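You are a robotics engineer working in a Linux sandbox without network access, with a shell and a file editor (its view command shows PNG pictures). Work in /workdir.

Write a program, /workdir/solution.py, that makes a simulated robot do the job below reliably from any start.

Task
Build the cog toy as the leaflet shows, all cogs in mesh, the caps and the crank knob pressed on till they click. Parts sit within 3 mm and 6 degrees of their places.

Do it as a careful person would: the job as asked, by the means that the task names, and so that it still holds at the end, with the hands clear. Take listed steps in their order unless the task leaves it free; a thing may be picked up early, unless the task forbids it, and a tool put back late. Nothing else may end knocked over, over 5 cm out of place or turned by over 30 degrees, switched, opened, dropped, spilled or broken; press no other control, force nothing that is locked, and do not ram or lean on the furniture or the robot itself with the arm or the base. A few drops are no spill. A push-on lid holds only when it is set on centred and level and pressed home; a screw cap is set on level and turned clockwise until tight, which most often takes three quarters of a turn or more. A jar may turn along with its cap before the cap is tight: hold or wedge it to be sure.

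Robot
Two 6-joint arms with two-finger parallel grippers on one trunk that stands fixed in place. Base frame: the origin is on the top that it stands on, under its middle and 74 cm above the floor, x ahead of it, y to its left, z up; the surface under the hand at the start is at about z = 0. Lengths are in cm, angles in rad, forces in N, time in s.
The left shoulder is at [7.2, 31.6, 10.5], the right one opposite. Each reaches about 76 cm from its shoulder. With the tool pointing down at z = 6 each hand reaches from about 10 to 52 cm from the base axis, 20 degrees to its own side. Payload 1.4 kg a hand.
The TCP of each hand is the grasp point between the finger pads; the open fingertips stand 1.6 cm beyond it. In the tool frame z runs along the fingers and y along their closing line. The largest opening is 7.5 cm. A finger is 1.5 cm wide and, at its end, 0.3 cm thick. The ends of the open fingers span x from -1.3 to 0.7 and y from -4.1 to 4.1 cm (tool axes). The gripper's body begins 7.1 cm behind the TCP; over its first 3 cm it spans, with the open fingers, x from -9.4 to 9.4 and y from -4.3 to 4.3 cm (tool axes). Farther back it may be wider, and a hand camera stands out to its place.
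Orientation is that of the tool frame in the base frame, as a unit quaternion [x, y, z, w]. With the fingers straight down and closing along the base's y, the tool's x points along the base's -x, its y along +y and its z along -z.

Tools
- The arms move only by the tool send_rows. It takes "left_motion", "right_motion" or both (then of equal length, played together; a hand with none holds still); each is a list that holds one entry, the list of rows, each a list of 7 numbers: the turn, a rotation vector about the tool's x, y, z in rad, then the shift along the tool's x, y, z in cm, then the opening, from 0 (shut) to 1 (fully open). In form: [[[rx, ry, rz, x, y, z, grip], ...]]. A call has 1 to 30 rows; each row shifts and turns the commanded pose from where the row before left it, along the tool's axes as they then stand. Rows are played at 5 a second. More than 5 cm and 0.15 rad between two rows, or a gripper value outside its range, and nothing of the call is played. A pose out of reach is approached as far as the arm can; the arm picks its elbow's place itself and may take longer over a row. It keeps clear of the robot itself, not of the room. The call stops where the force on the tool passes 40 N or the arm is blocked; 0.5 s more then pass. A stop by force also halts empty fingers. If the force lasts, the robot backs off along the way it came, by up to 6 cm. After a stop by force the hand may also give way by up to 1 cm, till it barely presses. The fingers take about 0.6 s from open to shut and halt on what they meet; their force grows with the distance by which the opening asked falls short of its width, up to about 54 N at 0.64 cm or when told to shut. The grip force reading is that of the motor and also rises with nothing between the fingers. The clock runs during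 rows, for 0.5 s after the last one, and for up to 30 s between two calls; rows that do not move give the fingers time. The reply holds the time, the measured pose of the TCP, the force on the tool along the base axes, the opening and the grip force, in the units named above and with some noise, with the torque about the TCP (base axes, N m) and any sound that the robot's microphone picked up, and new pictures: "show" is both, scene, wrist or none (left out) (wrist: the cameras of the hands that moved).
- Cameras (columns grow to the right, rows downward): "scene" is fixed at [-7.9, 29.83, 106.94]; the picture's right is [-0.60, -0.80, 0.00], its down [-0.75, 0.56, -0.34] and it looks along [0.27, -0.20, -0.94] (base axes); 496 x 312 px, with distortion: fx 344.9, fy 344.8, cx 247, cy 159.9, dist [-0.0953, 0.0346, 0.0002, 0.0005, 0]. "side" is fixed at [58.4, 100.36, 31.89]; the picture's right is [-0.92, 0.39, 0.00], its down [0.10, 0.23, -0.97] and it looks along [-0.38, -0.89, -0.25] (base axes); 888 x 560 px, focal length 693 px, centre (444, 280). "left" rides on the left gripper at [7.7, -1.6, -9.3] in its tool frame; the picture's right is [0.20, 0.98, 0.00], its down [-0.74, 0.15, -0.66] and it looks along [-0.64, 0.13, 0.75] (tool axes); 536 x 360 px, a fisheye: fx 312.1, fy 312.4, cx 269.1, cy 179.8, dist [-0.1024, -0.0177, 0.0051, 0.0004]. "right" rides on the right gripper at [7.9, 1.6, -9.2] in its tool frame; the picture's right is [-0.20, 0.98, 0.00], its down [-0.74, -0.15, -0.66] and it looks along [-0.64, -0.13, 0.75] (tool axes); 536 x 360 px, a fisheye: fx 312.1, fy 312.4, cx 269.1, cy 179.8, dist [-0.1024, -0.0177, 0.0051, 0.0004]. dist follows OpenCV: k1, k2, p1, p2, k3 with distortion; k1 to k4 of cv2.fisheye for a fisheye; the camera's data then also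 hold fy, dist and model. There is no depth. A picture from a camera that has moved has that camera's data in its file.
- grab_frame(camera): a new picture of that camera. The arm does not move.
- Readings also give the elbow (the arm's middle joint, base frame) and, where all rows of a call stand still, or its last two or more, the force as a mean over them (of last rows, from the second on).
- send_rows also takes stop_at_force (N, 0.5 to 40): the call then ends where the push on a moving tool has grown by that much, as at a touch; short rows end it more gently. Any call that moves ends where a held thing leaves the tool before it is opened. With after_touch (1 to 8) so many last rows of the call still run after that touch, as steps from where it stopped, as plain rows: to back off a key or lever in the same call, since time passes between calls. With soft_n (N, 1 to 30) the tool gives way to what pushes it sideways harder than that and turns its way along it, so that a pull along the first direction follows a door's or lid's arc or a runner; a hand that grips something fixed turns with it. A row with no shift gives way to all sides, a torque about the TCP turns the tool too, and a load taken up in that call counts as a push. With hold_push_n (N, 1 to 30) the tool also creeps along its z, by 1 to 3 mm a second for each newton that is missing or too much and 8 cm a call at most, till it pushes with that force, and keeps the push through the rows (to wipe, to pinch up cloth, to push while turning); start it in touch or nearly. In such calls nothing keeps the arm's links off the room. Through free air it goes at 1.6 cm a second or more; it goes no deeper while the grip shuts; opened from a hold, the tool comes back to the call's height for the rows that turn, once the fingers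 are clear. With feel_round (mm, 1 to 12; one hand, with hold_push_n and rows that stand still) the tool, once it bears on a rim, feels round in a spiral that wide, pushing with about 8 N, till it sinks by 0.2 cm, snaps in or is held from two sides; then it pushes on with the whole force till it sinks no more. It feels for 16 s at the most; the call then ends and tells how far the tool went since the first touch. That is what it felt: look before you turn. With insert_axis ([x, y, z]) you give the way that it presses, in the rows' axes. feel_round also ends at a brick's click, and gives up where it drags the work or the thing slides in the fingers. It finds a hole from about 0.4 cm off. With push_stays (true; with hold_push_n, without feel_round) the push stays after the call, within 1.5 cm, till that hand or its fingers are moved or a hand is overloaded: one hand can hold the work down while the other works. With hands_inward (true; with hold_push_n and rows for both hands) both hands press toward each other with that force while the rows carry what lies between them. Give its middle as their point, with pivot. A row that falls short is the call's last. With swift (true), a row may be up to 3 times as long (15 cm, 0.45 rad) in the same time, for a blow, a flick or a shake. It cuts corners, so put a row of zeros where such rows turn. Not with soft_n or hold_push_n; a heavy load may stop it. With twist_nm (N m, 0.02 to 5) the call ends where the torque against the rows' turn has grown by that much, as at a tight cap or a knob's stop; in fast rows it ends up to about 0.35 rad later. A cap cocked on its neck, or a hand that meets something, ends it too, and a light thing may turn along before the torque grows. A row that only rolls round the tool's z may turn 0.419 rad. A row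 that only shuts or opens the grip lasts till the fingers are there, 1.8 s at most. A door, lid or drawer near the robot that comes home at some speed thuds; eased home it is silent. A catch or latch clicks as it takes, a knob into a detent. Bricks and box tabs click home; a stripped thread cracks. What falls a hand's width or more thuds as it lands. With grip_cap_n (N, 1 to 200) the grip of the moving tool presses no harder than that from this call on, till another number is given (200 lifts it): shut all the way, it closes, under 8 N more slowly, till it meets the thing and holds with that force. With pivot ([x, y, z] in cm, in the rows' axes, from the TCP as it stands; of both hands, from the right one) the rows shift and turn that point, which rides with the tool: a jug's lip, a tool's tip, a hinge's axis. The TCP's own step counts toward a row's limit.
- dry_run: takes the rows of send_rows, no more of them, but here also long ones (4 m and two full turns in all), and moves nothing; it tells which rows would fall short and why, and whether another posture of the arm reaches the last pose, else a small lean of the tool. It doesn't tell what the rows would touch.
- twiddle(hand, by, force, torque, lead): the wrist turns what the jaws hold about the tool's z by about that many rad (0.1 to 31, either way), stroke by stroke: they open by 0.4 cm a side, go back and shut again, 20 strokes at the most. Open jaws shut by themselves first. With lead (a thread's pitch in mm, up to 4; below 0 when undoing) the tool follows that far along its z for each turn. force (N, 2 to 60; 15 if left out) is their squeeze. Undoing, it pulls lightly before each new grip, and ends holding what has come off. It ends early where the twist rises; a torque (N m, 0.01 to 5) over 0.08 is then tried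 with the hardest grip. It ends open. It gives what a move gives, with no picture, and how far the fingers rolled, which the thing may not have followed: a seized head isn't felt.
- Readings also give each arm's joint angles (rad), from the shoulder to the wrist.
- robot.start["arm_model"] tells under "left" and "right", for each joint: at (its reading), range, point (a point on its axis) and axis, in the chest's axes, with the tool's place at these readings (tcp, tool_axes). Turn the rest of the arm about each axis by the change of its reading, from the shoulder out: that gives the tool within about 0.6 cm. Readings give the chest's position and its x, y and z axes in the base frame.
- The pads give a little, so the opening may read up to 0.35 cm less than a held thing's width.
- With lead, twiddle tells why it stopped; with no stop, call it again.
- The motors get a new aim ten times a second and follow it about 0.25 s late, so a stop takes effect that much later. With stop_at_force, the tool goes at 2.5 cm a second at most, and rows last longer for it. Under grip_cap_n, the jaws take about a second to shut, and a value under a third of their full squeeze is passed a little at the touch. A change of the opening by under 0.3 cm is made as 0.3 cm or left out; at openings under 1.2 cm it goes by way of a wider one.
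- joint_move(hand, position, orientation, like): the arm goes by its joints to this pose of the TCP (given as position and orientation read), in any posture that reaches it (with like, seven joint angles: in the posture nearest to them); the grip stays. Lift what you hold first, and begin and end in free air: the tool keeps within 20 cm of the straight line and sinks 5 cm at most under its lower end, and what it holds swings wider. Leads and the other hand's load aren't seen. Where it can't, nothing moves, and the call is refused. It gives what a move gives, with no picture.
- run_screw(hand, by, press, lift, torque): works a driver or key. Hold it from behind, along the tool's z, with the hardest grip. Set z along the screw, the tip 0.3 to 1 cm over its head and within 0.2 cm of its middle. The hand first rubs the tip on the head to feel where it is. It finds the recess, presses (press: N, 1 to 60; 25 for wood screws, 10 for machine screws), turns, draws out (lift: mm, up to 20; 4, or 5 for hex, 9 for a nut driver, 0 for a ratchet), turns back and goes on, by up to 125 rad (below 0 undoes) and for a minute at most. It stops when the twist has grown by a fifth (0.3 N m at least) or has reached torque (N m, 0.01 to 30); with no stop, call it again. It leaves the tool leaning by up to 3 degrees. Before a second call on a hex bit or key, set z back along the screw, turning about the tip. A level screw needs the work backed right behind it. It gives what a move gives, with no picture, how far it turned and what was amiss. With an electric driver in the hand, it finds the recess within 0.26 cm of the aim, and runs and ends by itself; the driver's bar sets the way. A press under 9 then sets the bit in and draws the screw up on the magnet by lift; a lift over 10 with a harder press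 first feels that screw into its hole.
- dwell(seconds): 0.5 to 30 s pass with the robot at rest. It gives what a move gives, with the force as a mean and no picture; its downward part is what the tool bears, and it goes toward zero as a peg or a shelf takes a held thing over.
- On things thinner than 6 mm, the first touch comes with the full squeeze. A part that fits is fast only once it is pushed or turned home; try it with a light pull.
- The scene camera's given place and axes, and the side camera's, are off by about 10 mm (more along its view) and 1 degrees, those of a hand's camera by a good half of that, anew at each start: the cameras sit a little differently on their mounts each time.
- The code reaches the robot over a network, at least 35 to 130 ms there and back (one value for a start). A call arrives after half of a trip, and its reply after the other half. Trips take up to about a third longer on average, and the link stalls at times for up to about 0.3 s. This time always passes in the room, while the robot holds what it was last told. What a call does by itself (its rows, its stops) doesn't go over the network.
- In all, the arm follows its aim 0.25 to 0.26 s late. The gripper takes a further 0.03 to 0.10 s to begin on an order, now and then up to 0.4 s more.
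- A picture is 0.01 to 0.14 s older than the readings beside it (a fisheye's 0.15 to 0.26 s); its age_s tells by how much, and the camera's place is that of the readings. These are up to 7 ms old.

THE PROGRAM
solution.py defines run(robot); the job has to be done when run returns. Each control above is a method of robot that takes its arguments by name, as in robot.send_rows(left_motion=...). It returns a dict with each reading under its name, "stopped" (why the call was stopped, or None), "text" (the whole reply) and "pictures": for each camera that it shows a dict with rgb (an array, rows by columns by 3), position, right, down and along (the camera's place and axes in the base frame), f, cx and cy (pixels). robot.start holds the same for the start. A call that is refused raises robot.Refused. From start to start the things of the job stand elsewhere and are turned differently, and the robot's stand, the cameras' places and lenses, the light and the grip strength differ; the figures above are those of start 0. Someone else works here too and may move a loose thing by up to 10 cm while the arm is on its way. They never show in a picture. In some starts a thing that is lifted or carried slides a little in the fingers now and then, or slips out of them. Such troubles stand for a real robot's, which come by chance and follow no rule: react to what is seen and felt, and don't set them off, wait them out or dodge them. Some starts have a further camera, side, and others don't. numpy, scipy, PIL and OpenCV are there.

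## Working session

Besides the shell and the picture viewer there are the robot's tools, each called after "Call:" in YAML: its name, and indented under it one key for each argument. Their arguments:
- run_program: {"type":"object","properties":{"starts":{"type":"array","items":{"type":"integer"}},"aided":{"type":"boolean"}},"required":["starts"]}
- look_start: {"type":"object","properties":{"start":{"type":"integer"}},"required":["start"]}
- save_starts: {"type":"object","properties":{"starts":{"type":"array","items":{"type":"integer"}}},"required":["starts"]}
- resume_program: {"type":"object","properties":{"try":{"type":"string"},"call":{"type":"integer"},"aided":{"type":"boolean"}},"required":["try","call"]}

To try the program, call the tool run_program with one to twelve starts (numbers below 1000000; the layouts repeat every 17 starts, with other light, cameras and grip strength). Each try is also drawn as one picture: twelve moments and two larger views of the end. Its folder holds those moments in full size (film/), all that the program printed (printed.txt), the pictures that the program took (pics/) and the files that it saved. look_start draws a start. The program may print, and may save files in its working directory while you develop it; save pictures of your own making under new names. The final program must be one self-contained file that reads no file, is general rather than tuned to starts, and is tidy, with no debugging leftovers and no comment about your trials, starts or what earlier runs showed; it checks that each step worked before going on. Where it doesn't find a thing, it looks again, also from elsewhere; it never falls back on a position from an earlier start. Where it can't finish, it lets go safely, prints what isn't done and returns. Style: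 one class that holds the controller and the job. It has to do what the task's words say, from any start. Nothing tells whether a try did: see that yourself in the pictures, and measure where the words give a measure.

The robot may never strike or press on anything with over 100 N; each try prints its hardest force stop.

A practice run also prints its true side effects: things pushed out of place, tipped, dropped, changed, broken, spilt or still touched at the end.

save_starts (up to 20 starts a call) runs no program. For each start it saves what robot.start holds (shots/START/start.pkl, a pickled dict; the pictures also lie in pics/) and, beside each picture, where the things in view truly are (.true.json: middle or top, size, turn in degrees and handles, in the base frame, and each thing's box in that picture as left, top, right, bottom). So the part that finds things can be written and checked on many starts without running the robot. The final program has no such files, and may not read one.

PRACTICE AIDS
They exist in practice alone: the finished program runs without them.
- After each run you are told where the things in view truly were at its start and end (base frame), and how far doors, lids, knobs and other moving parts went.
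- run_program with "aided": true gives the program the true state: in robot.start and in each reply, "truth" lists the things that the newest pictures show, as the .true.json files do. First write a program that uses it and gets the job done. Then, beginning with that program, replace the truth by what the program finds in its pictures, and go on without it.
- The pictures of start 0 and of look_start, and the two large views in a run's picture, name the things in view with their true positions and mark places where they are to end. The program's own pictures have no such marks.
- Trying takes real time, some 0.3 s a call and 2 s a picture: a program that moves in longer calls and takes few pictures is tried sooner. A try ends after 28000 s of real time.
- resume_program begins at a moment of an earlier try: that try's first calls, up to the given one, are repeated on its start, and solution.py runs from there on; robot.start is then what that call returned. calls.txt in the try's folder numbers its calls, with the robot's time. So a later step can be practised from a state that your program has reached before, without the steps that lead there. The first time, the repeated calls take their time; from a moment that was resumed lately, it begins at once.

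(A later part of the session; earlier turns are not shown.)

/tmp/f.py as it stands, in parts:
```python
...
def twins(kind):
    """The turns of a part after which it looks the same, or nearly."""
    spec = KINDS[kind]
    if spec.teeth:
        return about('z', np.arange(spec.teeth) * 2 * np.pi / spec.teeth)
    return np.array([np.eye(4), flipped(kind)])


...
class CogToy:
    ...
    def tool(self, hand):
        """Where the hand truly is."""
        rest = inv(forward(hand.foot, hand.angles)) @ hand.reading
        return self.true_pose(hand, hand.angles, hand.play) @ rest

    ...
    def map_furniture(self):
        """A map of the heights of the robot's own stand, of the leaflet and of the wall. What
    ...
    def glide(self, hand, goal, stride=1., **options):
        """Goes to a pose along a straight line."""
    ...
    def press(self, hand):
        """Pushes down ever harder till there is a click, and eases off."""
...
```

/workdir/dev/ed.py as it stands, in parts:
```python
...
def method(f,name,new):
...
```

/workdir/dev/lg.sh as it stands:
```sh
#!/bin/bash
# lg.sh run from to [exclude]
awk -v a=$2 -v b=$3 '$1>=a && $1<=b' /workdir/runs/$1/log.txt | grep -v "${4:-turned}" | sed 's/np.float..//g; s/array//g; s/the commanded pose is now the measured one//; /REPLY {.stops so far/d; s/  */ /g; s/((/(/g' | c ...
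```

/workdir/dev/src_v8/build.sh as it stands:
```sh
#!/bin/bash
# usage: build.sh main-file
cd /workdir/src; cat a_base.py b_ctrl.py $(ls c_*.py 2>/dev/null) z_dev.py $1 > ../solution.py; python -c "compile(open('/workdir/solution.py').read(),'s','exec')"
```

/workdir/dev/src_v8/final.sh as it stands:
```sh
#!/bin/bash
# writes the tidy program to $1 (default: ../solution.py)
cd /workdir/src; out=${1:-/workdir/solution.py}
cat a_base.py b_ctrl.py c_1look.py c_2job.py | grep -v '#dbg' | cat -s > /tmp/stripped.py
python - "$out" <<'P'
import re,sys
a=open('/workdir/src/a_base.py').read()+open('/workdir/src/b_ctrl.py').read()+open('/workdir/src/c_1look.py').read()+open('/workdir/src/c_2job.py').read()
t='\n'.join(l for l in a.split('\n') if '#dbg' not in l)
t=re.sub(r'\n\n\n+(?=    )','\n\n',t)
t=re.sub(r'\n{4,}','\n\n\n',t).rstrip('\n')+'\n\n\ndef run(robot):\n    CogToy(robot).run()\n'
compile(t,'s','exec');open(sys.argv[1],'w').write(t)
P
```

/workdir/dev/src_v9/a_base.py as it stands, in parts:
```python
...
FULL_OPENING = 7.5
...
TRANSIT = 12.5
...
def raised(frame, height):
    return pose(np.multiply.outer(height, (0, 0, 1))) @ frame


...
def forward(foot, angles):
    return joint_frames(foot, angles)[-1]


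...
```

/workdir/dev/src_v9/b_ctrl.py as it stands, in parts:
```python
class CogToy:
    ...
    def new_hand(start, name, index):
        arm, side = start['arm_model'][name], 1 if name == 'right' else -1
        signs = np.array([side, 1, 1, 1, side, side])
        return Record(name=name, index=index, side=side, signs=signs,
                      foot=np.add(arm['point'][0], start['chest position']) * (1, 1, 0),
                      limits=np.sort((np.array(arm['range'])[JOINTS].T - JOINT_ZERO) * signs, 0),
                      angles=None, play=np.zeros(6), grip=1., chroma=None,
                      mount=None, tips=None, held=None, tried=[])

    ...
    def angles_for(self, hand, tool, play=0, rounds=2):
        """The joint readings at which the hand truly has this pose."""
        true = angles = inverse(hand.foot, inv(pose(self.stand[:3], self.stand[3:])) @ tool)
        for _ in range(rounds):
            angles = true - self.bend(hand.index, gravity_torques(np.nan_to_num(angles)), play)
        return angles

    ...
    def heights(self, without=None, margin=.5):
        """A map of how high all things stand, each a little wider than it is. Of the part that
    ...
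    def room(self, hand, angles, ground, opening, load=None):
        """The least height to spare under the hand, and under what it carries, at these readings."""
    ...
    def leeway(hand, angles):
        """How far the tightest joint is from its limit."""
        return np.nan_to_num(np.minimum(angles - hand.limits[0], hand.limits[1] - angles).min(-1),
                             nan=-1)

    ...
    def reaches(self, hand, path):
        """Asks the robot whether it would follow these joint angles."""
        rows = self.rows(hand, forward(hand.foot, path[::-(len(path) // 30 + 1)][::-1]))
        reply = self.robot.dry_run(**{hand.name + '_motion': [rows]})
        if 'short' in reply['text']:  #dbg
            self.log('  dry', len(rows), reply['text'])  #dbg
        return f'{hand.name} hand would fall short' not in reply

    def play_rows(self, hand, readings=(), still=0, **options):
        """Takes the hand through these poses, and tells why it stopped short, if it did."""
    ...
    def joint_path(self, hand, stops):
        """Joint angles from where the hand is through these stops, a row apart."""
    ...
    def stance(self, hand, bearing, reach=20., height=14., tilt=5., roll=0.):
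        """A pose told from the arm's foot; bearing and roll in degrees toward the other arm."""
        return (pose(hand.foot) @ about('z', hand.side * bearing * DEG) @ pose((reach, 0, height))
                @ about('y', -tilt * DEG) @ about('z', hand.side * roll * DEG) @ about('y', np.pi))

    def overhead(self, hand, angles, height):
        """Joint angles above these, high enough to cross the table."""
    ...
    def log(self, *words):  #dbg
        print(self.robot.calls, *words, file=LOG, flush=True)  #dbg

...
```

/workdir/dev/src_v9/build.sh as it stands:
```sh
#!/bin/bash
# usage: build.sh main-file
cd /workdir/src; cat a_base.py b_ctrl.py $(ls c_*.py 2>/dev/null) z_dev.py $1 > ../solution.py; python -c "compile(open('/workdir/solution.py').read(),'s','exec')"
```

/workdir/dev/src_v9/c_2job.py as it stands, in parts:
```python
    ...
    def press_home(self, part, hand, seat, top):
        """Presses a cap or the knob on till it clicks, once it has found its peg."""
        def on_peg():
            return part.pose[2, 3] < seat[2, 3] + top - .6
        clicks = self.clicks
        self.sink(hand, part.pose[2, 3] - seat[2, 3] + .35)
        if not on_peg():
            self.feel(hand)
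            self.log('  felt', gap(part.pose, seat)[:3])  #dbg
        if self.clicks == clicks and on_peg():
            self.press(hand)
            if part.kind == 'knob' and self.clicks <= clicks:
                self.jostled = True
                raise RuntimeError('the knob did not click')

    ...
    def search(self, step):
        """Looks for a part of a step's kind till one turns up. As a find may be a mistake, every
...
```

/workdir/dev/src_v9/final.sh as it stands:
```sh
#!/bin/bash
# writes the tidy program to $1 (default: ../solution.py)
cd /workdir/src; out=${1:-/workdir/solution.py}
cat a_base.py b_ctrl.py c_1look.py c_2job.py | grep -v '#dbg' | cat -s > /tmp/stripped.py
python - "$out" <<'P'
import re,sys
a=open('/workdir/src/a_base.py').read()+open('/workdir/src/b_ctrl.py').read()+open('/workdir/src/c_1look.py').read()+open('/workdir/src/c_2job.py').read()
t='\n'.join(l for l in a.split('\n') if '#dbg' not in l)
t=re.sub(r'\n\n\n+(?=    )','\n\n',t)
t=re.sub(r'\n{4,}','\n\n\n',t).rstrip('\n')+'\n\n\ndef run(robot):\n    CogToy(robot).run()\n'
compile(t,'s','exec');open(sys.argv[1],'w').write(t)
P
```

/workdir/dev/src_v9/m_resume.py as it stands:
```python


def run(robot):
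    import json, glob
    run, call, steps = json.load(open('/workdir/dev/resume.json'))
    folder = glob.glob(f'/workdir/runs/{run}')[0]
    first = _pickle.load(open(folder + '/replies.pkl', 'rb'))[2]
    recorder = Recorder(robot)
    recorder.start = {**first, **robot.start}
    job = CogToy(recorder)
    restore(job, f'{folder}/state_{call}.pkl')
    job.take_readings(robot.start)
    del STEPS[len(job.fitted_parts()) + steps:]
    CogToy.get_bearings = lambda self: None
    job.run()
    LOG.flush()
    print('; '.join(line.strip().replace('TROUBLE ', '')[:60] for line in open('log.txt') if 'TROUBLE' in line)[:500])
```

```bash
cd /workdir; grep -c "no clear way" runs/0{26,27,28,30,38}_*/log.txt | grep -v ':0'; for r in $(grep -l "no clear way" runs/0{26,27,28,30}_*/log.txt); do echo $r; grep -B3 "no clear way" $r | grep -E "dry|travel" | sed 's/right hand would fall short//; s/left hand would fall short//; s/row [0-9, ]*(/(/; s/; another posture.*//; s/  */ /g' | cut -c1-110 | head -8; done
```

```text
runs/027_start45/log.txt:2
runs/027_start48/log.txt:3
runs/027_start49/log.txt:3
runs/028_start1005/log.txt:1
runs/028_start1009/log.txt:17
runs/028_start1011/log.txt:1
runs/028_start1013/log.txt:1
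runs/028_start1014/log.txt:1
runs/030_start2003/log.txt:3
runs/030_start2008/log.txt:4
runs/038_start3003/log.txt:1
runs/038_start3006/log.txt:7
runs/038_start3011/log.txt:1
runs/027_start45/log.txt
338 dry 8 : (row 7: the arm would meet the robot's body; short by 0.8 cm and 0.017 rad
339 dry 14 : (row 13: the arm would meet the robot's body; short by 2.2 cm and 0.122 rad
339 travel right [ 13.86 -30.13 5.61] way 5 rows False -0.4 1.2
353 dry 9 : (row 9: the arm would meet the robot's body; short by 1.8 cm and 0.0 rad; no clear posture reaches
354 dry 18 : (row 18: the arm would meet the robot's body; short by 1.7 cm and 0.0 rad; no clear posture reach
354 travel right [ 14.19 -29.91 5.6 ] way 5 rows False -0.4 1.2
runs/027_start48/log.txt
305 dry 16 : (row 13: the arm would meet the other arm; short by 3.7 cm and 0.087 rad; no clear posture reache
306 dry 25 : (row 22: the arm would meet the other arm; short by 2.1 cm and 0.105 rad; no clear posture reache
306 travel right [ 5.67 14.5 5.58] way 5 rows False -0.4 1.2
315 dry 26 : (row 26: the arm would meet the robot's body; short by 1.5 cm and 0.0 rad; no clear posture reach
316 dry 17 : (row 17: the arm would meet the robot's body; short by 1.9 cm and 0.0 rad; no clear posture reach
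316 travel right [ 6.38 14.49 5.61] way 5 rows False -0.4 1.2
369 dry 24 : (row 24: the arm would meet the robot's body; short by 3.3 cm and 0.0 rad; no clear posture reach
370 dry 16 : (row 16: the arm would meet the robot's body; short by 2.0 cm and 0.035 rad; no clear posture rea
runs/027_start49/log.txt
124 dry 19 : (row 18: the arm would meet the robot's body; short by 1.0 cm and 0.07 rad; no clear posture reac
125 dry 28 : (row 27: the arm would meet the robot's body; short by 1.9 cm and 0.087 rad; no clear posture rea
125 travel right [ 15.34 -29.57 5.45] way 5 rows False -0.4 1.2
138 dry 18 : (row 14: the arm would meet the robot's body; short by 1.1 cm and 0.279 rad; no clear posture rea
139 dry 22 : (row 21: the arm would meet the robot's body; short by 1.3 cm and 0.07 rad; no clear posture reac
139 travel right [ 15.34 -30.05 5.45] way 5 rows False -0.4 1.2
148 dry 16 : (row 16: the arm would meet the robot's body; short by 6.1 cm and 0.052 rad; no clear posture rea
149 dry 19 : (row 19: the arm would meet the robot's body; short by 5.2 cm and 0.052 rad; no clear posture rea
runs/028_start1005/log.txt
123 dry 10 : (row 10: the arm would meet the robot's body; short by 1.7 cm and 0.0 rad
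124 dry 16 : (row 15: the arm would meet the robot's body; short by 0.3 cm and 0.0 rad
124 travel right [ 14.2 -27. 5.22] way 5 rows False -0.4 1.2
runs/028_start1009/log.txt
44 travel left [21.99 35.81 14. ] way 5 rows False -51.89 -51.49
47 travel left [21.99 35.81 14. ] way 5 rows False -45.85 -45.45
50 travel left [21.99 35.81 14. ] way 5 rows False -53.59 -53.19
53 travel left [21.99 35.81 14. ] way 5 rows False -47.92 -47.52
54 travel left [21.99 35.81 14. ] way 5 rows False -43.95 -43.55
54 travel left [21.99 35.81 14. ] way 5 rows False -43.95 -43.55
54 travel left [21.99 35.81 14. ] way 5 rows False -43.95 -43.55
54 travel left [21.99 35.81 14. ] way 5 rows False -43.95 -43.55
runs/028_start1011/log.txt
377 travel left [ 9.08 10.19 5.8 ] way 5 rows False -0.4 0.83
runs/028_start1013/log.txt
117 dry 17 : (row 16: the arm would meet the robot's body; short by 0.3 cm and 0.035 rad
118 dry 24 : (row 23: the arm would meet the robot's body; short by 0.9 cm and 0.017 rad
118 travel right [ 16.3 -29.14 5.22] way 5 rows False -0.4 1.2
runs/028_start1014/log.txt
350 dry 8 : (row 7: the arm would meet the robot's body; short by 0.9 cm and 0.017 rad
351 dry 14 : (row 12: the arm would meet the robot's body; short by 0.8 cm and 0.052 rad
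351 travel right [ 13.77 -30.34 5.61] way 5 rows False -0.4 1.2
runs/030_start2003/log.txt
333 dry 16 : (row 13: the arm would meet the other arm; short by 3.8 cm and 0.087 rad; no clear posture reache
334 dry 25 : (row 22: the arm would meet the other arm; short by 2.2 cm and 0.105 rad; no clear posture reache
334 travel right [ 5.76 14.5 5.58] way 5 rows False -0.4 1.2
344 dry 26 : (row 26: the arm would meet the robot's body; short by 1.8 cm and 0.0 rad; no clear posture reach
345 dry 17 : (row 17: the arm would meet the robot's body; short by 2.1 cm and 0.0 rad; no clear posture reach
345 travel right [ 6.47 14.51 5.61] way 5 rows False -0.4 1.2
396 dry 24 : (row 24: the arm would meet the robot's body; short by 3.5 cm and 0.0 rad; no clear posture reach
397 dry 16 : (row 16: the arm would meet the robot's body; short by 3.9 cm and 0.07 rad; no clear posture reac
runs/030_start2008/log.txt
116 dry 10 : (row 9: the arm would meet the robot's body; short by 0.4 cm and 0.0 rad; no clear posture reache
117 dry 16 : (row 15: the arm would meet the robot's body; short by 1.1 cm and 0.017 rad
117 travel right [ 14. -26.96 5.22] way 5 rows False -0.4 1.2
143 dry 13 : (row 12: the arm would meet the robot's body; short by 0.7 cm and 0.0 rad; no clear posture reach
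144 dry 18 : (row 17: the arm would meet the robot's body; short by 2.1 cm and 0.035 rad; no clear posture rea
144 travel right [ 12.98 -26.58 5.46] way 5 rows False -0.4 0.13
222 dry 16 : (row 12: the arm would meet the robot's body; short by 1.7 cm and 0.122 rad; no clear posture rea
223 dry 23 : (row 22: the arm would meet the robot's body; short by 2.3 cm and 0.052 rad; no clear posture rea
```

```bash
cd /workdir; dev/lg.sh 038_start3007 378 430 'turned' 210
```

```text
378 travel right [ 34.66 -48.19 7.5 ] way 1 rows 8 2.19 1.2
379 hover (1.0), 48, ([-0.64, 0.45, -0.09, -0. , 0. , -0. ]), ([0.03, 0.03, 0.08])) [ 0. -0.25]
380 glide [-0.54 0.62 -2.99] miss [ 0.11 -0.1 0.1 ] [ 0.14 0.17 -0.02] F [-0.7, 0.5, 0.5]
381 glide [-0.11 0.1 -0.9 ] miss [ 0.12 -0.01 0.04] [-0.02 -0.03 0.12] F [-0.3, -0.4, -0.3]
382 gripped 1.64
383 glide [0. 0. 3.5] miss [-0.16 0.2 -0.32] [ 0.19 0.28 -0. ] F [-0.3, 0.0, -1.6]
383 == knob 0 held ([ 33.79, -47.45, 3.09]), 'upright', (0.5)) right board open 1.6 lean -0.01 tilts 1 0
384 travel right [33.22 -4.47 12.05] way 1 rows 12 1.22 0.92
386 glide [-0.18 0.44 -0.61] miss [ 0.14 -0.05 0.25] [ 0.06 -0.26 -0.3 ] F [-0.6, -0.6, -0.7]
386 held 0.94 0 24 [-0.14 -0.06 0. 0. -0.01 -0. ]
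386 board 0.84 876 [-0.02 -0.02 -0.02 0. -0. -0. ] [0.01 0.02 0.03]
387 glide [-0.21 0.14 -0.64] miss [-0. 0.01 -0.04] [-0.28 -0.06 -0.01] F [0.9, 0.0, 0.5]
388 glide [ 0. -0.01 -0.26] miss [-0.03 0.1 -0.19] [ 0.01 0.06 -0.01] F [0.9, -0.1, 0.2]
389 glide [ 0.03 -0.1 0. ] miss [-0.06 0.07 -0.03] [ 0.01 0.06 -0.01] F [0.6, -0.2, -0.1]
390 glide [ 0. 0. -1.38] miss [0.06 0.04 0.91] [ 0.53 -0.82 -0. ] F [1.8, 0.0, 4.1]
391 glide [0. 0. 0.56] miss [-0.08 -0.01 -0.49] [-0.04 0.27 0.07] F [-0.7, -0.6, -0.5]
392 REPLY {'the right tool went since the first touch': [-0.08, 0.18, -0.01]} opening 1.64
392 felt [ 0.09 0.49 -0.09]
393 glide [ 0. 0. -2.2] miss [-0.02 0.04 2.08] [ 0.91 -1.1 0.01] F [2.2, -4.3, 17.4]
394 glide [ 0. 0. -1.2] miss [-0.07 0.04 1.12] [ 0.88 -0.58 0.02] F [1.1, -4.3, 22.4]
395 glide [ 0. 0. -1.2] miss [-0.18 -0.04 0.73] [0.18 0.16 0.23] F [0.4, -7.5, 25.9]
396 glide [ 0. 0. -1.2] miss [-0.05 0.05 1.08] [ 0.95 -0.39 0.17] F [-0.6, -8.2, 31.1]
397 glide [0. 0. 4.65] miss [ 0.38 0.17 -3.97] [-2.11 1.59 -0.29] F [1.0, -3.0, 12.9]
397 TROUBLE the knob did not click
398 glide [0. 0. 2.] miss [-0.04 0.09 -1.82] [-0.98 0.64 0.14] F [-0.4, -1.6, 2.0]
399 glide [0. 0. 2.] miss [-0.28 -0.08 -1.08] [-1.34 1.88 0.1 ] F [-1.0, -1.0, -0.1]
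400 glide [0. 0. 2.] miss [-0.22 0.06 -0.03] [-0.17 0.19 0.14] F [0.0, -0.5, 0.3]
401 travel right [28.65 -6.87 19.08] way 1 rows 15 0.56 0.23
402 board 0.87 497 [-0.05 -0.03 0. -0. 0. 0. ] [0.02 0.02 0.04]
402 pin [-0.37 -0.28 0. ] 89.68565462183803
403 travel right [28.22 -2.44 15.22] way 1 rows 13 3.35 1.2
404 board 0.82 988 [-0.01 -0.01 0.03 0. 0. -0. ] [0.02 0.03 0.03]
404 pin [-0.98 -0.78 0. ] 89.65660817721405
405 travel right [30.46 -3.74 15.56] way 1 rows 25 3.59 1.2
406 board 0.81 570 [ 0.06 -0.03 0.04 -0. -0. 0. ] [0.02 0.01 0.04]
406 pin [-1.64 -1.45 0. ] 89.59065321223787
406 == knob 0 held ([30.74, -3.73, 11.53]), 'upright', (1.0)) right board open 1.6 lean -0.0 tilts 1 1
408 travel right [33.18 -3.74 12.05] way 2 rows 2 1.53 1.2
410 glide [ 0.3 -0.06 -0.96] miss [-0. 0.06 -0.19] [-0.15 0.19 0.24] F [0.3, -0.8, 0.5]
410 held 0.99 0 26 [-0.08 0.11 0.02 0. -0.01 -0. ]
410 board 0.82 694 [ 0.05 0.03 -0. -0. -0.01 0. ] [0.02 0.01 0.02]
411 glide [ 0.09 0.07 -0.19] miss [ 0.11 -0.03 -0.01] [ 0.14 0.28 -0.23] F [-0.5, -0.6, 0.7]
412 glide [-0.11 0.03 -0.29] miss [ 0.01 -0.08 -0.26] [-0.23 0.14 -0.1 ] F [2.2, 1.9, 0.2]
413 glide [ 0. 0. -1.34] miss [0.05 0.06 0.36] [ 0.18 -0.29 0.01] F [0.4, 0.9, 1.8]
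414 glide [ 0. 0. -2.2] miss [-0.04 -0.06 1.98] [ 0.49 -1.4 0.13] F [-1.4, 1.0, 11.2]
415 glide [ 0. 0. -1.2] miss [-0.07 -0.02 1.15] [ 0.56 -1.07 0.16] F [-2.6, 0.0, 15.9]
416 glide [ 0. 0. -1.2] miss [-0.04 -0. 1.14] [ 0.42 -0.69 -0.01] F [-4.4, -0.1, 20.2]
417 glide [ 0. 0. -1.2] miss [ 0.09 -0.05 0.94] [ 0.1 -1.06 -0.11] F [-5.6, -1.2, 24.3]
418 REPLY {'heard': 'snap'} opening 1.64
418 glide [ 0. 0. -1.2] miss [ 0.04 -0.17 0.69] [-0.73 -0.63 -0.08] F [-6.5, -1.0, 27.6]
419 glide [0. 0. 5.56] miss [ 0.14 0.21 -4.89] [-1.2 2.64 0.85] F [-3.9, -1.1, 4.0]
421 glide [0. 0. 3.5] miss [-0.03 0.01 -0.99] [-0.71 0.99 -0.03] F [-0.4, -0.2, -0.2]
422 glide [ 0.03 -0.01 0.99] miss [-0.03 0.02 -0.43] [-0.13 0.84 -0.01] F [-0.1, -0.4, -0.6]
423 travel right [ 18.03 -42.02 14. ] way 1 rows 27 0.84 0.53
```

```bash
cd /workdir; python - <<'P'
import glob,re
rows=[]
for f in sorted(glob.glob('/workdir/runs/0[23][0-9]_start*/log.txt')):
    r=f.split('/')[-2]
    if int(r[:3]) not in (26,27,28,30,38): continue
    L=open(f).read().replace('np.float64','').replace('np.float32','').split('\n')
    kind=None
    for i,l in enumerate(L):
        m=re.match(r'\d+ == (\w+)',l)
        if m: kind=m.group(1)
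        if "'snap" in l or "'click" in l:
            m=re.search(r'F \[(.*)\]',L[i+1])
            if m: rows.append((kind,float(m.group(1).split(',')[2]),r,l.split()[0]))
        if ' felt ' in l and kind in('knob','cap'): print(r,kind,l[:70])
import numpy as np
for k in ('cap','knob'):
    a=np.array([x[1] for x in rows if x[0]==k]); print(k,len(a),np.percentile(a,[0,10,50,90,99,100]))
print(sorted(rows,key=lambda x:-x[1])[:8])
P
```

```text
026_start40 cap 373   felt [ 0.03 -0.04 -0.02]
026_start41 knob 387   felt [0.25 0.17 0.57]
026_start42 cap 334   felt [-0.2  -0.17  0.08]
027_start43 cap 313   felt [-0.1  -0.15 -0.  ]
027_start44 cap 332   felt [0.13 0.01 0.14]
027_start47 cap 333   felt [ 0.02  0.2  -0.02]
027_start49 knob 449   felt [-0.24  0.22  0.6 ]
028_start1010 knob 401   felt [-0.15 -0.07 -0.11]
028_start1011 cap 368   felt [-0.16 -0.05  0.16]
028_start1012 cap 313   felt [-0.07 -0.17 -0.01]
030_start2001 knob 366   felt [ 0.11 -0.05  0.81]
030_start2007 cap 312   felt [ 0.08  0.05 -0.02]
030_start2008 cap 466   felt [-0.09 -0.1  -0.13]
030_start2009 knob 358   felt [-0.11  0.1   0.72]
030_start2011 knob 467   felt [ 0.    0.17 -0.1 ]
038_start3001 cap 311   felt [-0.03 -0.11 -0.06]
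038_start3002 cap 317   felt [-0.03 -0.09  0.15]
038_start3007 knob 392   felt [ 0.09  0.49 -0.09]
038_start3010 cap 317   felt [ 0.08  0.12 -0.13]
038_start3010 cap 337   felt [-0.06 -0.07  0.25]
cap 254 [ 2.    9.53 15.5  20.07 22.2  22.5 ]
knob 53 [ 3.    13.    14.9   19.52  27.288 27.6  ]
[('knob', 27.6, '038_start3007', '418'), ('knob', 27.0, '030_start2008', '509'), ('knob', 23.4, '028_start1007', '424'), ('knob', 22.9, '038_start3005', '387'), ('cap', 22.5, '027_start44', '363'), ('cap', 22.3, '028_start1011', '400'), ('cap', 22.2, '028_start1006', '259'), ('cap', 22.2, '030_start2005', '241')]
```

```bash
cd /workdir; for a in "030_start2008 503 509" "028_start1007 419 424" "038_start3005 382 387"; do set -- $a; echo $1; dev/lg.sh $1 $2 $3 turned 150 | grep -v "board\|travel"; done; grep -n "def press" -B1 -A10 src/b_ctrl.py | head -3
```

```text
030_start2008
503 glide [-0.04 -0.04 -0.39] miss [-0. 0.08 -0.08] [0.25 0.35 0.1 ] F [0.5, -0.1, -0.1]
504 glide [ 0. -0.08 -0.22] miss [ 0. -0.02 -0.02] [-0.05 -0.4 -0.16] F [0.8, -2.0, 1.2]
505 glide [ 0. 0. -1.58] miss [-0.03 0.04 0.32] [-0.19 -0.17 -0.1 ] F [0.9, -0.3, 2.0]
506 glide [ 0. 0. -2.2] miss [-0.09 0.03 1.99] [-1.22 -0.86 -0.02] F [1.0, -0.9, 12.6]
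507 glide [ 0. 0. -1.2] miss [-0.02 0. 1.14] [-0.72 -0.57 0.02] F [0.6, -0.9, 18.9]
508 glide [ 0. 0. -1.2] miss [-0.04 0.06 1.06] [-0.82 -0.78 0.08] F [0.8, 0.0, 25.0]
509 REPLY {'heard': 'snap'} opening 1.66
509 glide [ 0. 0. -1.2] miss [ 0.11 -0.08 0.7 ] [-0.36 -0.6 0.01] F [-0.7, 1.4, 27.0]
028_start1007
419 glide [-0.15 0.15 -0.28] miss [ 0.1 -0.15 -0.03] [-0.09 -0.01 -0.18] F [-0.6, 0.0, -0.1]
420 glide [-0.1 0.15 0. ] miss [ 0.03 -0. -0.06] [-0.09 -0. -0.18] F [-0.5, -0.1, -0.1]
421 glide [ 0. 0. -1.51] miss [0.01 0.05 0.3 ] [ 0.2 -0.11 0. ] F [0.3, -0.5, 1.4]
422 glide [ 0. 0. -2.2] miss [-0. -0.06 1.99] [ 0.55 -1.61 0.04] F [-1.5, 1.0, 12.0]
423 glide [ 0. 0. -1.2] miss [-0.02 -0.01 1.11] [ 0.35 -0.97 0.03] F [-2.0, 0.4, 18.1]
424 REPLY {'heard': 'snap'} opening 1.66
424 glide [ 0. 0. -1.2] miss [-0. -0.07 1.05] [ 0.36 -0.98 -0.04] F [-3.2, 1.3, 23.4]
038_start3005
382 glide [ 0.05 0.07 -0.39] miss [-0.11 0.06 -0.15] [0.21 0.19 0.06] F [0.7, -0.8, -0.7]
383 glide [ 0.11 -0.06 -0.15] miss [0.04 0.01 0.03] [-0.04 -0.01 0.16] F [-0.7, -0.3, -0.1]
384 glide [ 0. 0. -1.63] miss [ 0.01 -0.01 0.3 ] [-0.14 -0.1 -0.13] F [0.3, -1.6, 2.1]
385 glide [ 0. 0. -2.2] miss [-0.13 0.04 1.98] [-1.69 -0.84 -0.05] F [1.3, -0.2, 10.2]
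386 glide [ 0. 0. -1.2] miss [-0.08 0.05 1.11] [-0.93 -0.12 -0.01] F [0.6, 0.9, 16.1]
387 REPLY {'heard': 'snap'} opening 1.67
387 glide [ 0. 0. -1.2] miss [ 0.03 -0.07 0.96] [-0.74 -0.37 -0.03] F [1.9, 0.9, 22.9]
337-
338:    def press(self, hand):
339-        """Pushes down ever harder till there is a click, and eases off."""
```

```bash
cd /workdir; grep -n "def add_part" -A10 src/c_1look.py; cat src/z_dev.py | head -50; python - <<'P'
import sys;sys.path.insert(0,'/workdir/dev');from ed import *
sub(B,"mount=None, tips=None, held=None, tried=[])","mount=None, tips=None, held=None, tried=[], trail=[])")
method(B,'travel','''    def ways(self, hand, start, end, tucked):
        """Lists of stops between two sets of joint angles, the shortest first."""
        folded = self.angles_for(hand, self.stance(hand, 0))
        ways = [] if tucked else [[end]]
        for height in (TRANSIT, TRANSIT + 3):
            up, down = (self.overhead(hand, angles, height) for angles in (start, end))
            tucks = [np.r_[angles[0], folded[1:5], angles[5]] for angles in (up, down)]
            ways += [[up, end], [down, end], [up, down, end],
                     [up, np.r_[down[0], up[1:]], down, end], [up, np.r_[up[0], down[1:]], down, end],
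                     [up, tucks[0], end], [up, *tucks, down, end]][5 * tucked:]
        return ways

    def travel(self, hand, goal, tucked=False, below=0., **options):
        """Goes to a pose by the shortest of a few ways that keeps clear of all things, if the hand
        can then go on so far below it. A hand that is hemmed in first backs out as it came."""
        there, lowest = self.angles_for(hand, raised(goal, np.array([0, -below])))
        if self.leeway(hand, there) < 0:
            raise RuntimeError('a pose is out of reach')
        if not hand.held and abs(hand.grip * FULL_OPENING - hand.opening) > .5:
            self.play_rows(hand, still=1)
        ground, ends = self.heights().clip(2), np.array([hand.angles, there])
        enough = min(1.2, *self.room(hand, ends, ground, hand.opening, hand.held) - .15)
        best = Record(spare=min(enough, 0) - .4, path=None)
        for retreat in ([], hand.trail[:6], hand.trail):
            for way in self.ways(hand, [hand.angles, *retreat][-1], there, tucked):
                path = self.joint_path(hand, retreat + way)
                between = np.linspace([hand.angles, *path[:-1]], path, 4)[1:]
                spare = self.room(hand, between, ground, hand.opening, hand.held).min()
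                if spare > best.spare + .1 and self.reaches(hand, np.vstack([path, lowest])):
                    best = Record(spare=spare, path=path)
                if best.spare >= enough:
                    break
            if best.path is not None:
                break
        self.log('travel', hand.name, goal[:3, 3], 'way', len(way), 'back', len(retreat), 'rows', best.path is not None and len(best.path), round(best.spare, 2), round(enough, 2))  #dbg
        if best.path is None:
            raise RuntimeError('there is no clear way')
        stopped = self.play_rows(hand, forward(hand.foot, best.path), **options)
        if stopped:
            raise RuntimeError(stopped)
        hand.trail = [*best.path[::-1], *hand.trail][:14]
''')
P
grep -n "def ways" -B3 -A3 src/b_ctrl.py | head; grep -n "def glide" -B6 src/b_ctrl.py
```

```text
180:    def add_part(self, kind, frame, seat=None):
181-        mark = Record(pose=pose(middle_of(kind, frame) * (1, 1, 0), heading(frame) * UP))
182-        self.parts.append(Record(kind=kind, pose=frame, odd=False, looks=0., votes=np.zeros(len(twins(kind))),
183-                                 mark=mark, seat=seat, in_hand=None, gripped=None, taken=None, width=None, balked=False))
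184-        return self.parts[-1]
185-
186-    def forget(self, part):
187-        self.parts = [other for other in self.parts if other is not part]
188-        self.lost.append(part)
189-        self.jostled = True
190-


import pickle as _pickle, time as _time, traceback as _tb
np.set_printoptions(precision=2, suppress=True, linewidth=200)


class Recorder:
    def __init__(self, robot):
        self._robot, self.Refused, self.start = robot, robot.Refused, robot.start
        self._file = open('replies.pkl', 'wb')
        self.calls = 0
        self._dump('start', {}, robot.start)

    def _dump(self, name, args, reply):
        if isinstance(reply, dict):
            reply = dict(reply)
            reply['pictures'] = {k: {**p, 'rgb': cv2.imencode('.png', p['rgb'], [cv2.IMWRITE_PNG_COMPRESSION, 1])[1]}
                                 for k, p in (reply.get('pictures') or {}).items()}
        _pickle.dump((name, args, reply), self._file)
        self._file.flush()

    def checkpoint(self, job):
        with open(f'state_{self.calls}.pkl', 'wb') as f:
            _pickle.dump({k: v for k, v in vars(job).items() if k not in ('robot', 'models', 'furniture', 'reply')}, f)

    def __getattr__(self, name):
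        def call(**args):
            self.calls += 1
            try:
                reply = getattr(self._robot, name)(**args)
            except self.Refused as error:
                self._dump(name, args, str(error))
                raise
            self._dump(name, args, reply)
            return reply
        return call


LOG = open('log.txt', 'w')


def restore(job, path):
    vars(job).update(_pickle.load(open(path, 'rb')))
    job.furniture = job.map_furniture()
261-            return angles
262-        return options[fine][body_room(hand, options[fine], hand.opening).clip(None, 2).argmax()]
263-
264:    def ways(self, hand, start, end, tucked):
265-        """Lists of stops between two sets of joint angles, the shortest first."""
266-        folded = self.angles_for(hand, self.stance(hand, 0))
267-        ways = [] if tucked else [[end]]
300-            raise RuntimeError('there is no clear way')
301-        stopped = self.play_rows(hand, forward(hand.foot, best.path), **options)
302-        if stopped:
303-            raise RuntimeError(stopped)
304-        hand.trail = [*best.path[::-1], *hand.trail][:14]
305-
306:    def glide(self, hand, goal, stride=1., **options):
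```

```bash
cd /workdir; python - <<'P'
import sys;sys.path.insert(0,'/workdir/dev');from ed import *
method(B,'press','''    def press(self, hand, limit):
        """Pushes down ever harder till there is a click or the force passes a limit, and eases off."""
        clicks, wound = self.clicks, 0.
        while self.clicks == clicks and wound < limit / 3 and self.reply[hand.name + '_force'][2] < limit:
            goal = raised(self.tool(hand), -1.2 if wound else -2.2)
            self.glide(hand, goal, .4, still=2)
            wound += max(self.tool(hand)[2, 3] - goal[2, 3], .1)
        self.glide(hand, raised(self.tool(hand), max(wound - .35, 0)))
''')
sub(J,"""            self.press(hand)
""","""            self.press(hand, 33 if part.stiff else 28)
            part.stiff = True
""")
sub(L,"""        self.parts.append(Record(kind=kind, pose=frame, odd=False, looks=0., votes=np.zeros(len(twins(kind))),
                                 mark=mark, seat=seat, in_hand=None, gripped=None, taken=None, width=None, balked=False))
""","""        self.parts.append(Record(kind=kind, pose=frame, odd=False, looks=0., votes=np.zeros(len(twins(kind))),
                                 mark=mark, seat=seat, in_hand=None, gripped=None, taken=None, width=None,
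                                 balked=False, stiff=False))
""")
sub('/workdir/src/z_dev.py',"""    job.furniture = job.map_furniture()
""","""    job.furniture = job.map_furniture()
    for hand in job.hands:
        vars(hand).setdefault('trail', [])
    for part in job.parts + job.lost:
        vars(part).setdefault('stiff', False)
""")
P
echo '["038_start3006", 298, 1]' > dev/resume.json; ls runs/038_start3006/state_298.pkl; src/build.sh m_resume.py; src/final.sh /tmp/f.py; awk 'length>110 {print FILENAME": "FNR": "length}' /tmp/f.py; grep -n "^29[6-9]\|^30[0-4]" runs/038_start3006/calls.txt | cut -c1-120
```

```text
runs/038_start3006/state_298.pkl
/tmp/f.py: 1006: 112
/tmp/f.py: 1326: 111
/tmp/f.py: 1531: 113
/tmp/f.py: 1573: 112
/tmp/f.py: 1576: 111
/tmp/f.py: 1714: 117
/tmp/f.py: 2008: 115
296:296 429.8 s send_rows
297:297 431.4 s send_rows
298:298 432.6 s send_rows
299:299 433.9 s send_rows
300:300 434.0 s dry_run
301:301 434.1 s dry_run
302:302 434.1 s dry_run
303:303 439.9 s send_rows
304:304 441.1 s send_rows
```

Call:
resume_program:
  try: "038_start3006"
  call: 298
  aided: true

```text
start 3006: the program ran to its end; ended at 508 s after 75 calls; force stops 0; side effects: none; picture: runs/039_start3006/film.png
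truly, at the start (base frame, cm): cog board middle [24.6, -16.0, 3.7], turned -86.0 degrees; red cog middle [15.1, -43.9, 1.1], turned 141.0 degrees; tall spacer middle [54.5, -1.8, 1.2], turned -69.0 degrees; yellow cog middle [0.6, -14.5, 1.4], turned 176.0 degrees; green cog middle [3.3, -56.8, 1.1], turned 105.0 degrees; short spacer middle [27.6, 13.1, 0.5], turned 27.0 degrees; blue cog middle [19.8, 15.1, 1.1], turned 35.0 degrees; short spacer middle [38.0, -25.9, 0.5], turned 71.0 degrees; purple cog middle [39.2, -60.1, 1.1], turned -139.0 degrees; short spacer middle [28.5, -50.6, 0.5], turned -151.0 degrees; axle cap middle [6.4, 14.9, 0.8], turned -158.0 degrees; axle cap middle [13.1, 23.9, 0.8], turned 41.0 degrees; axle cap middle [37.4, -18.7, 0.8], turned -120.0 degrees; axle cap middle [44.3, -30.9, 0.8], turned -165.0 degrees; axle cap middle [29.4, -55.0, 0.8], turned -125.0 degrees; crank knob middle [30.1, -38.3, 0.9], turned -161.0 degrees
truly, at the end (base frame, cm): cog board middle [24.7, -16.0, 3.7], turned -86.0 degrees; red cog middle [25.0, -7.2, 5.5], turned -88.0 degrees; tall spacer middle [25.0, -7.1, 3.2], turned -167.0 degrees; yellow cog middle [22.7, -12.8, 4.3], turned -137.0 degrees; green cog middle [27.6, -16.5, 4.0], turned -130.0 degrees; blue cog middle [24.7, -21.2, 4.0], turned 81.0 degrees; short spacer middle [22.7, -12.8, 2.5], turned 119.0 degrees; purple cog middle [27.9, -25.7, 4.0], turned -163.0 degrees; short spacer middle [24.6, -21.1, 2.5], turned -71.0 degrees; axle cap middle [24.7, -21.2, 5.9], turned 160.0 degrees; axle cap middle [13.1, 23.9, 0.8], turned 41.0 degrees; axle cap middle [24.9, -7.2, 7.4], turned -85.0 degrees; axle cap middle [27.6, -16.4, 5.9], turned -42.0 degrees; axle cap middle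 [22.7, -12.8, 6.4], turned -32.0 degrees; crank knob middle [30.1, -38.3, 0.9], turned -161.0 degrees; orange two-by-three brick middle [27.9, 77.2, 1.2], turned -89.0 degrees
The cog toy is built.
6 right hand out of reach, approached as far as the arm can; 29 there is no clear way
```

```bash
cd /workdir; dev/lg.sh 039_start3006 0 75 'turned' 150 | grep -v " dry " | head -50; dev/lg.sh 039_start3006 0 75 'turned' 250 | grep " dry " | sed 's/right hand would fall short//; s/left hand would fall short//; s/row [0-9, ]*(/(/; s/; another posture.*//; s/  */ /g' | cut -c1-90 | head -40
```

```text
0 == cap 3 free ([ 5.9 , 14.45, 0. ]), 'upright', (2.0)) right board open 3.7 lean 0.0 tilts 10 10
4 travel right [ 5.62 14.46 5.58] way 2 back 0 rows 23 1.38 1.2
5 hover (1.0), 38, ([-0. , 0.29, -0.02, 0. , -0. , -0. ]), ([0.03, 0.02, 0.09])) [ 0. -1.08]
6 REPLY {'right hand out of reach, approached as far as the arm can': "row 3 (row 3: the arm would meet the robot's body; short by 0.7 cm and 0.0 rad)
6 glide [-0.14 0.39 -3.08] miss [ 0.13 -0.07 1.6 ] [ 0.09 -0.12 -0.04] F [0.0, -0.2, 0.2]
6 TROUBLE right hand out of reach, approached as far as the arm can
6 == cap 3 free ([ 5.87, 14.73, -0.03]), 'upright', (2.6)) right board open 3.7 lean 0.0 tilts 18 18
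29 travel right [ 6.3 14.72 5.58] way 5 back 14 rows False -0.4 0.7
29 TROUBLE there is no clear way
29 == cap 3 free ([ 5.87, 14.73, -0.03]), 'upright', (2.0)) left [13.5 7.5 0. ] open 3.7 lean 0.0 tilts 0 0
38 travel right [ 18.01 -42. 14. ] way 1 back 6 rows 34 1.2 0.7
42 travel left [ 5.91 14.66 5.47] way 1 back 0 rows 15 1.87 1.2
43 hover (0.97), 38, ([ 0.14, -0.26, 0.01, -0. , -0. , -0. ]), ([0.03, 0.03, 0.08])) [ 0. -1.7]
44 glide [-0.07 -0.07 -2.81] miss [-0.23 -0.04 0.03] [0.08 0.15 0.11] F [0.5, 0.0, -0.5]
45 glide [ 0.23 0.04 -0.83] miss [-0.12 0.17 0.01] [ 0.07 0.15 -0. ] F [-0.5, 0.5, 0.3]
46 glide [ 0.12 -0.17 -0.01] miss [-0.01 0.12 -0.11] [ 0.31 -0.15 0. ] F [0.5, 0.3, 0.3]
47 gripped 1.96
48 glide [0. 0. 3.5] miss [ 0.12 -0.14 -0.24] [ 0.05 -0.06 0.01] F [-0.5, 0.0, -0.3]
48 == cap 3 held ([ 6.18, 14.41, 3.21]), 'upright', (2.0)) left [13.5 7.5 0. ] open 2.0 lean 0.01 tilts 1 0
49 travel left [13.48 7.53 5.49] way 1 back 0 rows 3 1.35 1.02
50 held 0.99 0 18 [-0.06 -0.1 0.1 -0. 0. 0. ]
51 glide [ 0.37 -0.18 -2.82] miss [ 0.15 -0.35 0.48] [-0.58 -0.22 0.03] F [0.6, 0.3, 0.1]
52 glide [ 0. 0. -1.38] miss [ 0.08 -0. 0.02] [-0.04 0.16 0.21] F [-1.0, 1.2, 1.8]
54 glide [0. 0. 3.5] miss [-0.05 0.09 -0.48] [ 0.34 0.17 -0.03] F [0.0, 0.5, 0.1]
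54 == cap 3 free ([13.73, 7.14, 0. ]), 'upright', (0.0)) right board open 3.7 lean 0.0 tilts 0 0
55 travel left [18.01 42.04 14. ] way 1 back 0 rows 15 1.47 1.06
57 travel right [13.75 7.21 5.5 ] way 1 back 0 rows 22 1.9 1.2
58 hover (0.95), 38, ([ 0.05, 0.21, -0.01, 0. , -0. , 0. ]), ([0.02, 0.04, 0.08])) [ 0. -1.7]
59 glide [-0.23 0.08 -2.78] miss [ 0.12 -0.1 -0.04] [ 0.38 -0.23 -0.24] F [-0.9, 0.4, 1.3]
60 glide [-0.12 0.1 -0.76] miss [-0.04 -0.14 -0.17] [-0.68 0.24 -0.01] F [-0.2, -1.3, 0.3]
61 gripped 1.96
62 glide [0. 0. 3.5] miss [-0.1 -0.01 -0.55] [-0.44 0.05 0. ] F [-0.1, -0.4, -0.2]
62 == cap 3 held ([13.67, 7.32, 2.94]), 'upright', (0.0)) right board open 2.0 lean -0.0 tilts 1 1
63 travel right [ 23.42 -21.77 9.54] way 2 back 0 rows 12 1.66 0.79
65 glide [ 0.15 -0.31 -0.65] miss [ 0.01 -0.03 0.02] [ 0.34 -0.31 -0.01] F [0.5, 0.0, 0.1]
65 held 0.99 0 18 [-0.03 -0.14 0.01 -0. 0. -0. ]
65 board 0.81 928 [-0.01 0.02 0.02 0. 0. -0. ] [0.01 0.01 0.02]
66 glide [-0.11 0.14 -0.4 ] miss [ 0.07 -0.18 0.19] [ 0.02 0.11 -0.11] F [0.6, -0.1, -0.1]
67 glide [-0.07 0.18 -0.49] miss [0.04 0.03 0.03] [-0.05 0.19 -0.1 ] F [1.1, 0.6, -0.6]
68 glide [ 0. 0. -1.53] miss [-0.04 -0.07 0.46] [ 0.01 0. -0.11] F [0.1, -0.2, 7.0]
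69 REPLY {'heard': 'snap'} opening 1.96
69 glide [ 0. 0. -2.2] miss [-0.06 0.02 1.96] [ 0.52 -1.07 -0. ] F [1.1, 0.4, 24.3]
70 glide [0. 0. 1.61] miss [ 0.04 0.01 -1.51] [-0.23 0.41 -0.17] F [-0.7, 0.8, 12.4]
72 glide [0. 0. 3.5] miss [ 0.2 0.12 -1.48] [-0.67 0.77 0.08] F [0.5, 0.1, -1.0]
73 glide [-0.2 -0.12 1.48] miss [0.01 0.03 0.07] [-0.16 -0.18 0.08] F [0.2, -0.5, -0.2]
74 travel right [ 18.01 -42. 14. ] way 1 back 0 rows 11 2.74 1.2
30 dry 16 : (row 1: the arm would meet the other arm; short by 4.0 cm and 0.14 rad
31 dry 17 : (row 2: the arm would meet the other arm; short by 3.5 cm and 0.122 rad
32 dry 17 : (row 1: the arm would meet the other arm; short by 0.7 cm and 0.017 rad
33 dry 18 : (row 1: the arm would meet the robot's body; short by 1.1 cm and 0.035 rad
34 dry 17 : (row 1: the arm would meet the other arm; short by 1.9 cm and 0.052 rad
35 dry 17 : (row 1: the arm would meet the other arm; short by 0.7 cm and 0.017 rad
36 dry 18 : (row 2: the arm would meet the other arm; short by 5.5 cm and 0.122 rad
37 dry 23 : (row 2: the arm would meet the other arm; short by 5.5 cm and 0.122 rad
```

```bash
cd /workdir; awk 'length>108 {print FNR": "length": "$0}' /tmp/f.py; python -m pyflakes /tmp/f.py 2>&1 | head; sed -n 1,40p /tmp/f.py
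```

```text
562: 110:     points = middle + along * spec.height / 2 * axis + spec.radius * unit(np.cross(axis, np.cross(out, axis)))
816: 109:         bodies = [(body, part.pose) for part in self.loose_parts() for body in solids(self.models[part.kind])
1006: 112:         goal = goals[(self.room(hand, self.angles_for(hand, goals), self.furniture, FULL_OPENING) > 0).argmax()]
1186: 110:         self.parts.append(Record(kind=kind, pose=frame, odd=False, looks=0., votes=np.zeros(len(twins(kind))),
1228: 109:         for frame in taken + [hand.held.pose for hand in self.hands if hand.held and hand.held.kind == kind]:
1326: 111:             score = scores[index] + sum(found.support for found in fits if found) / (sum(map(bool, fits)) + .2)
1350: 109:             return clear * (4 * (pale - np.median(pale[clear])) - .8).clip(-.3, 1) * (15 / norm(toward)) ** 2
1464: 110:         tools = pose(spot) @ about('z', yaw) @ about('y', np.pi - tilt) @ pose(np.outer(back, (aside, 0, -1)))
1525: 109:             low, high = (self.angles_for(hand, raised(tools[which], z), rounds=1) for z in sorted((0, rise)))
1531: 113:             wide, body = self.room(hand, low, ground, opening + 1.5, load), body_room(hand, ends, opening).min(0)
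1573: 112:                         (spec.height, [(np.pi / 2 + skew, 0, 0, 5 * (spec.height < spec.width) + 50 * skew ** 2)
1576: 111:         for (width, variants), hand in product([(THREE_TEETH, plain[:1])] if by_rim else families, self.hands):
1714: 117:         under = (norm(rims[:, :2] - AXLES[0, :2], axis=1) < KINDS['red cog'].radius - .2) & (rims[:, 2] < SEAT + 1.5)
1855: 109:         part.pose = resting(part.kind, middle_of(part.kind, part.pose) * (1, 1, 0), heading(part.pose), lean)
2008: 115:         shares = [(lookup(view.clear, pixels_of(view, top)) & (norm(top - view.camera[:3, 3], axis=1) < 32)).mean()
python3.13: No module named pyflakes
"""Builds the cog toy of the leaflet with two arms and their hand cameras.

The hand cameras survey the table; the same pictures calibrate the arms. Each part is then
measured from close by, picked, measured again in the fingers together with the board, put on
its axle and checked. Lengths are in cm, angles in rad, poses are 4 x 4 matrices.
"""
from contextlib import suppress
from itertools import product
from types import SimpleNamespace as Record

import cv2
import numpy as np
from numpy.linalg import inv, norm
from scipy.spatial.transform import Rotation

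DEG = np.pi / 180

# The arm: the offset before each joint, the joint axes, and the TCP beyond the last joint.
LINKS = np.array([(0, 0, 10.51), (2, 0, 0), (0, 0, 26.4), (-6, 0, 24.5), (0, 0, 7.35), (0, 0, 0)])
AXES = np.eye(3)[[2, 1, 1, 1, 0, 2]]
TCP = np.array([4.4, 0, 16.7])
FULL_OPENING = 7.5
# Which of the seven readings are these joints, and what they read at zero.
JOINTS, JOINT_ZERO = [0, 1, 3, 4, 5, 6], np.array([0, 0, 0, 0, np.pi / 2, 0])
# What the readings do not tell, as a mean and a spread: joint offsets, the camera's mount,
# sag per N m of gravity, and backlash.
ERROR_MEAN = np.array([[0] * 6, [0] * 6, [0, .06, .07, .35, 2, 0], [-.15, 0, 0, 0, 0, -.04]]) * DEG
ERROR_SPREAD = np.array([[1.5, 1.5, 1.5, 3, 3, 3], [30, 30, 30, .7, .7, .7],
                         [.01, .1, .15, .4, .8, .8], [.1, .05, .03, .05, .1, .1]]) * DEG
STAND_SPREAD = np.array([1, 1, 1, .015, .015, .015])
# A finger's corners in the tool frame, level by level, with y counted from its pad.
FINGER = np.array([[(.7, 0, 1.6), (.7, .3, 1.6), (-.6, .3, 1.6), (-.6, 0, 1.6)],
                   [(.7, 0, -1.3), (.7, .75, -1.3), (-3.5, .9, -1.3), (-3.5, 0, -1.3)],
                   [(.8, 0, -4.8), (.8, 2.4, -4.8), (-5.8, 2.3, -3.1), (-5.8, 0, -3.1)],
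                   [(.8, 0, -6.8), (.8, 2.5, -6.8), (-9.8, 2.5, -3.5), (-9.8, 0, -3.5)]])
# Roughly what the robot keeps apart, as balls with their radius last: those on a finger, the
# right hand and the wrist from those on the base, the arm's first joint and its second.
FINGER_BALLS = np.array([(-.6, 0, -.6, 1.3), (-.6, 1.8, -5.8, 1.6)])
HAND_BALLS = np.array([(-5.7, 0, -8.5, 5.7), (8.7, 1.9, -12, 2.7), (3.3, 1.6, -10.2, 1.5)])
WRIST_BALLS = np.array([(-11.4, 0, 6.3, 4.4), (3.5, 0, 6.8, 5.5)])
```

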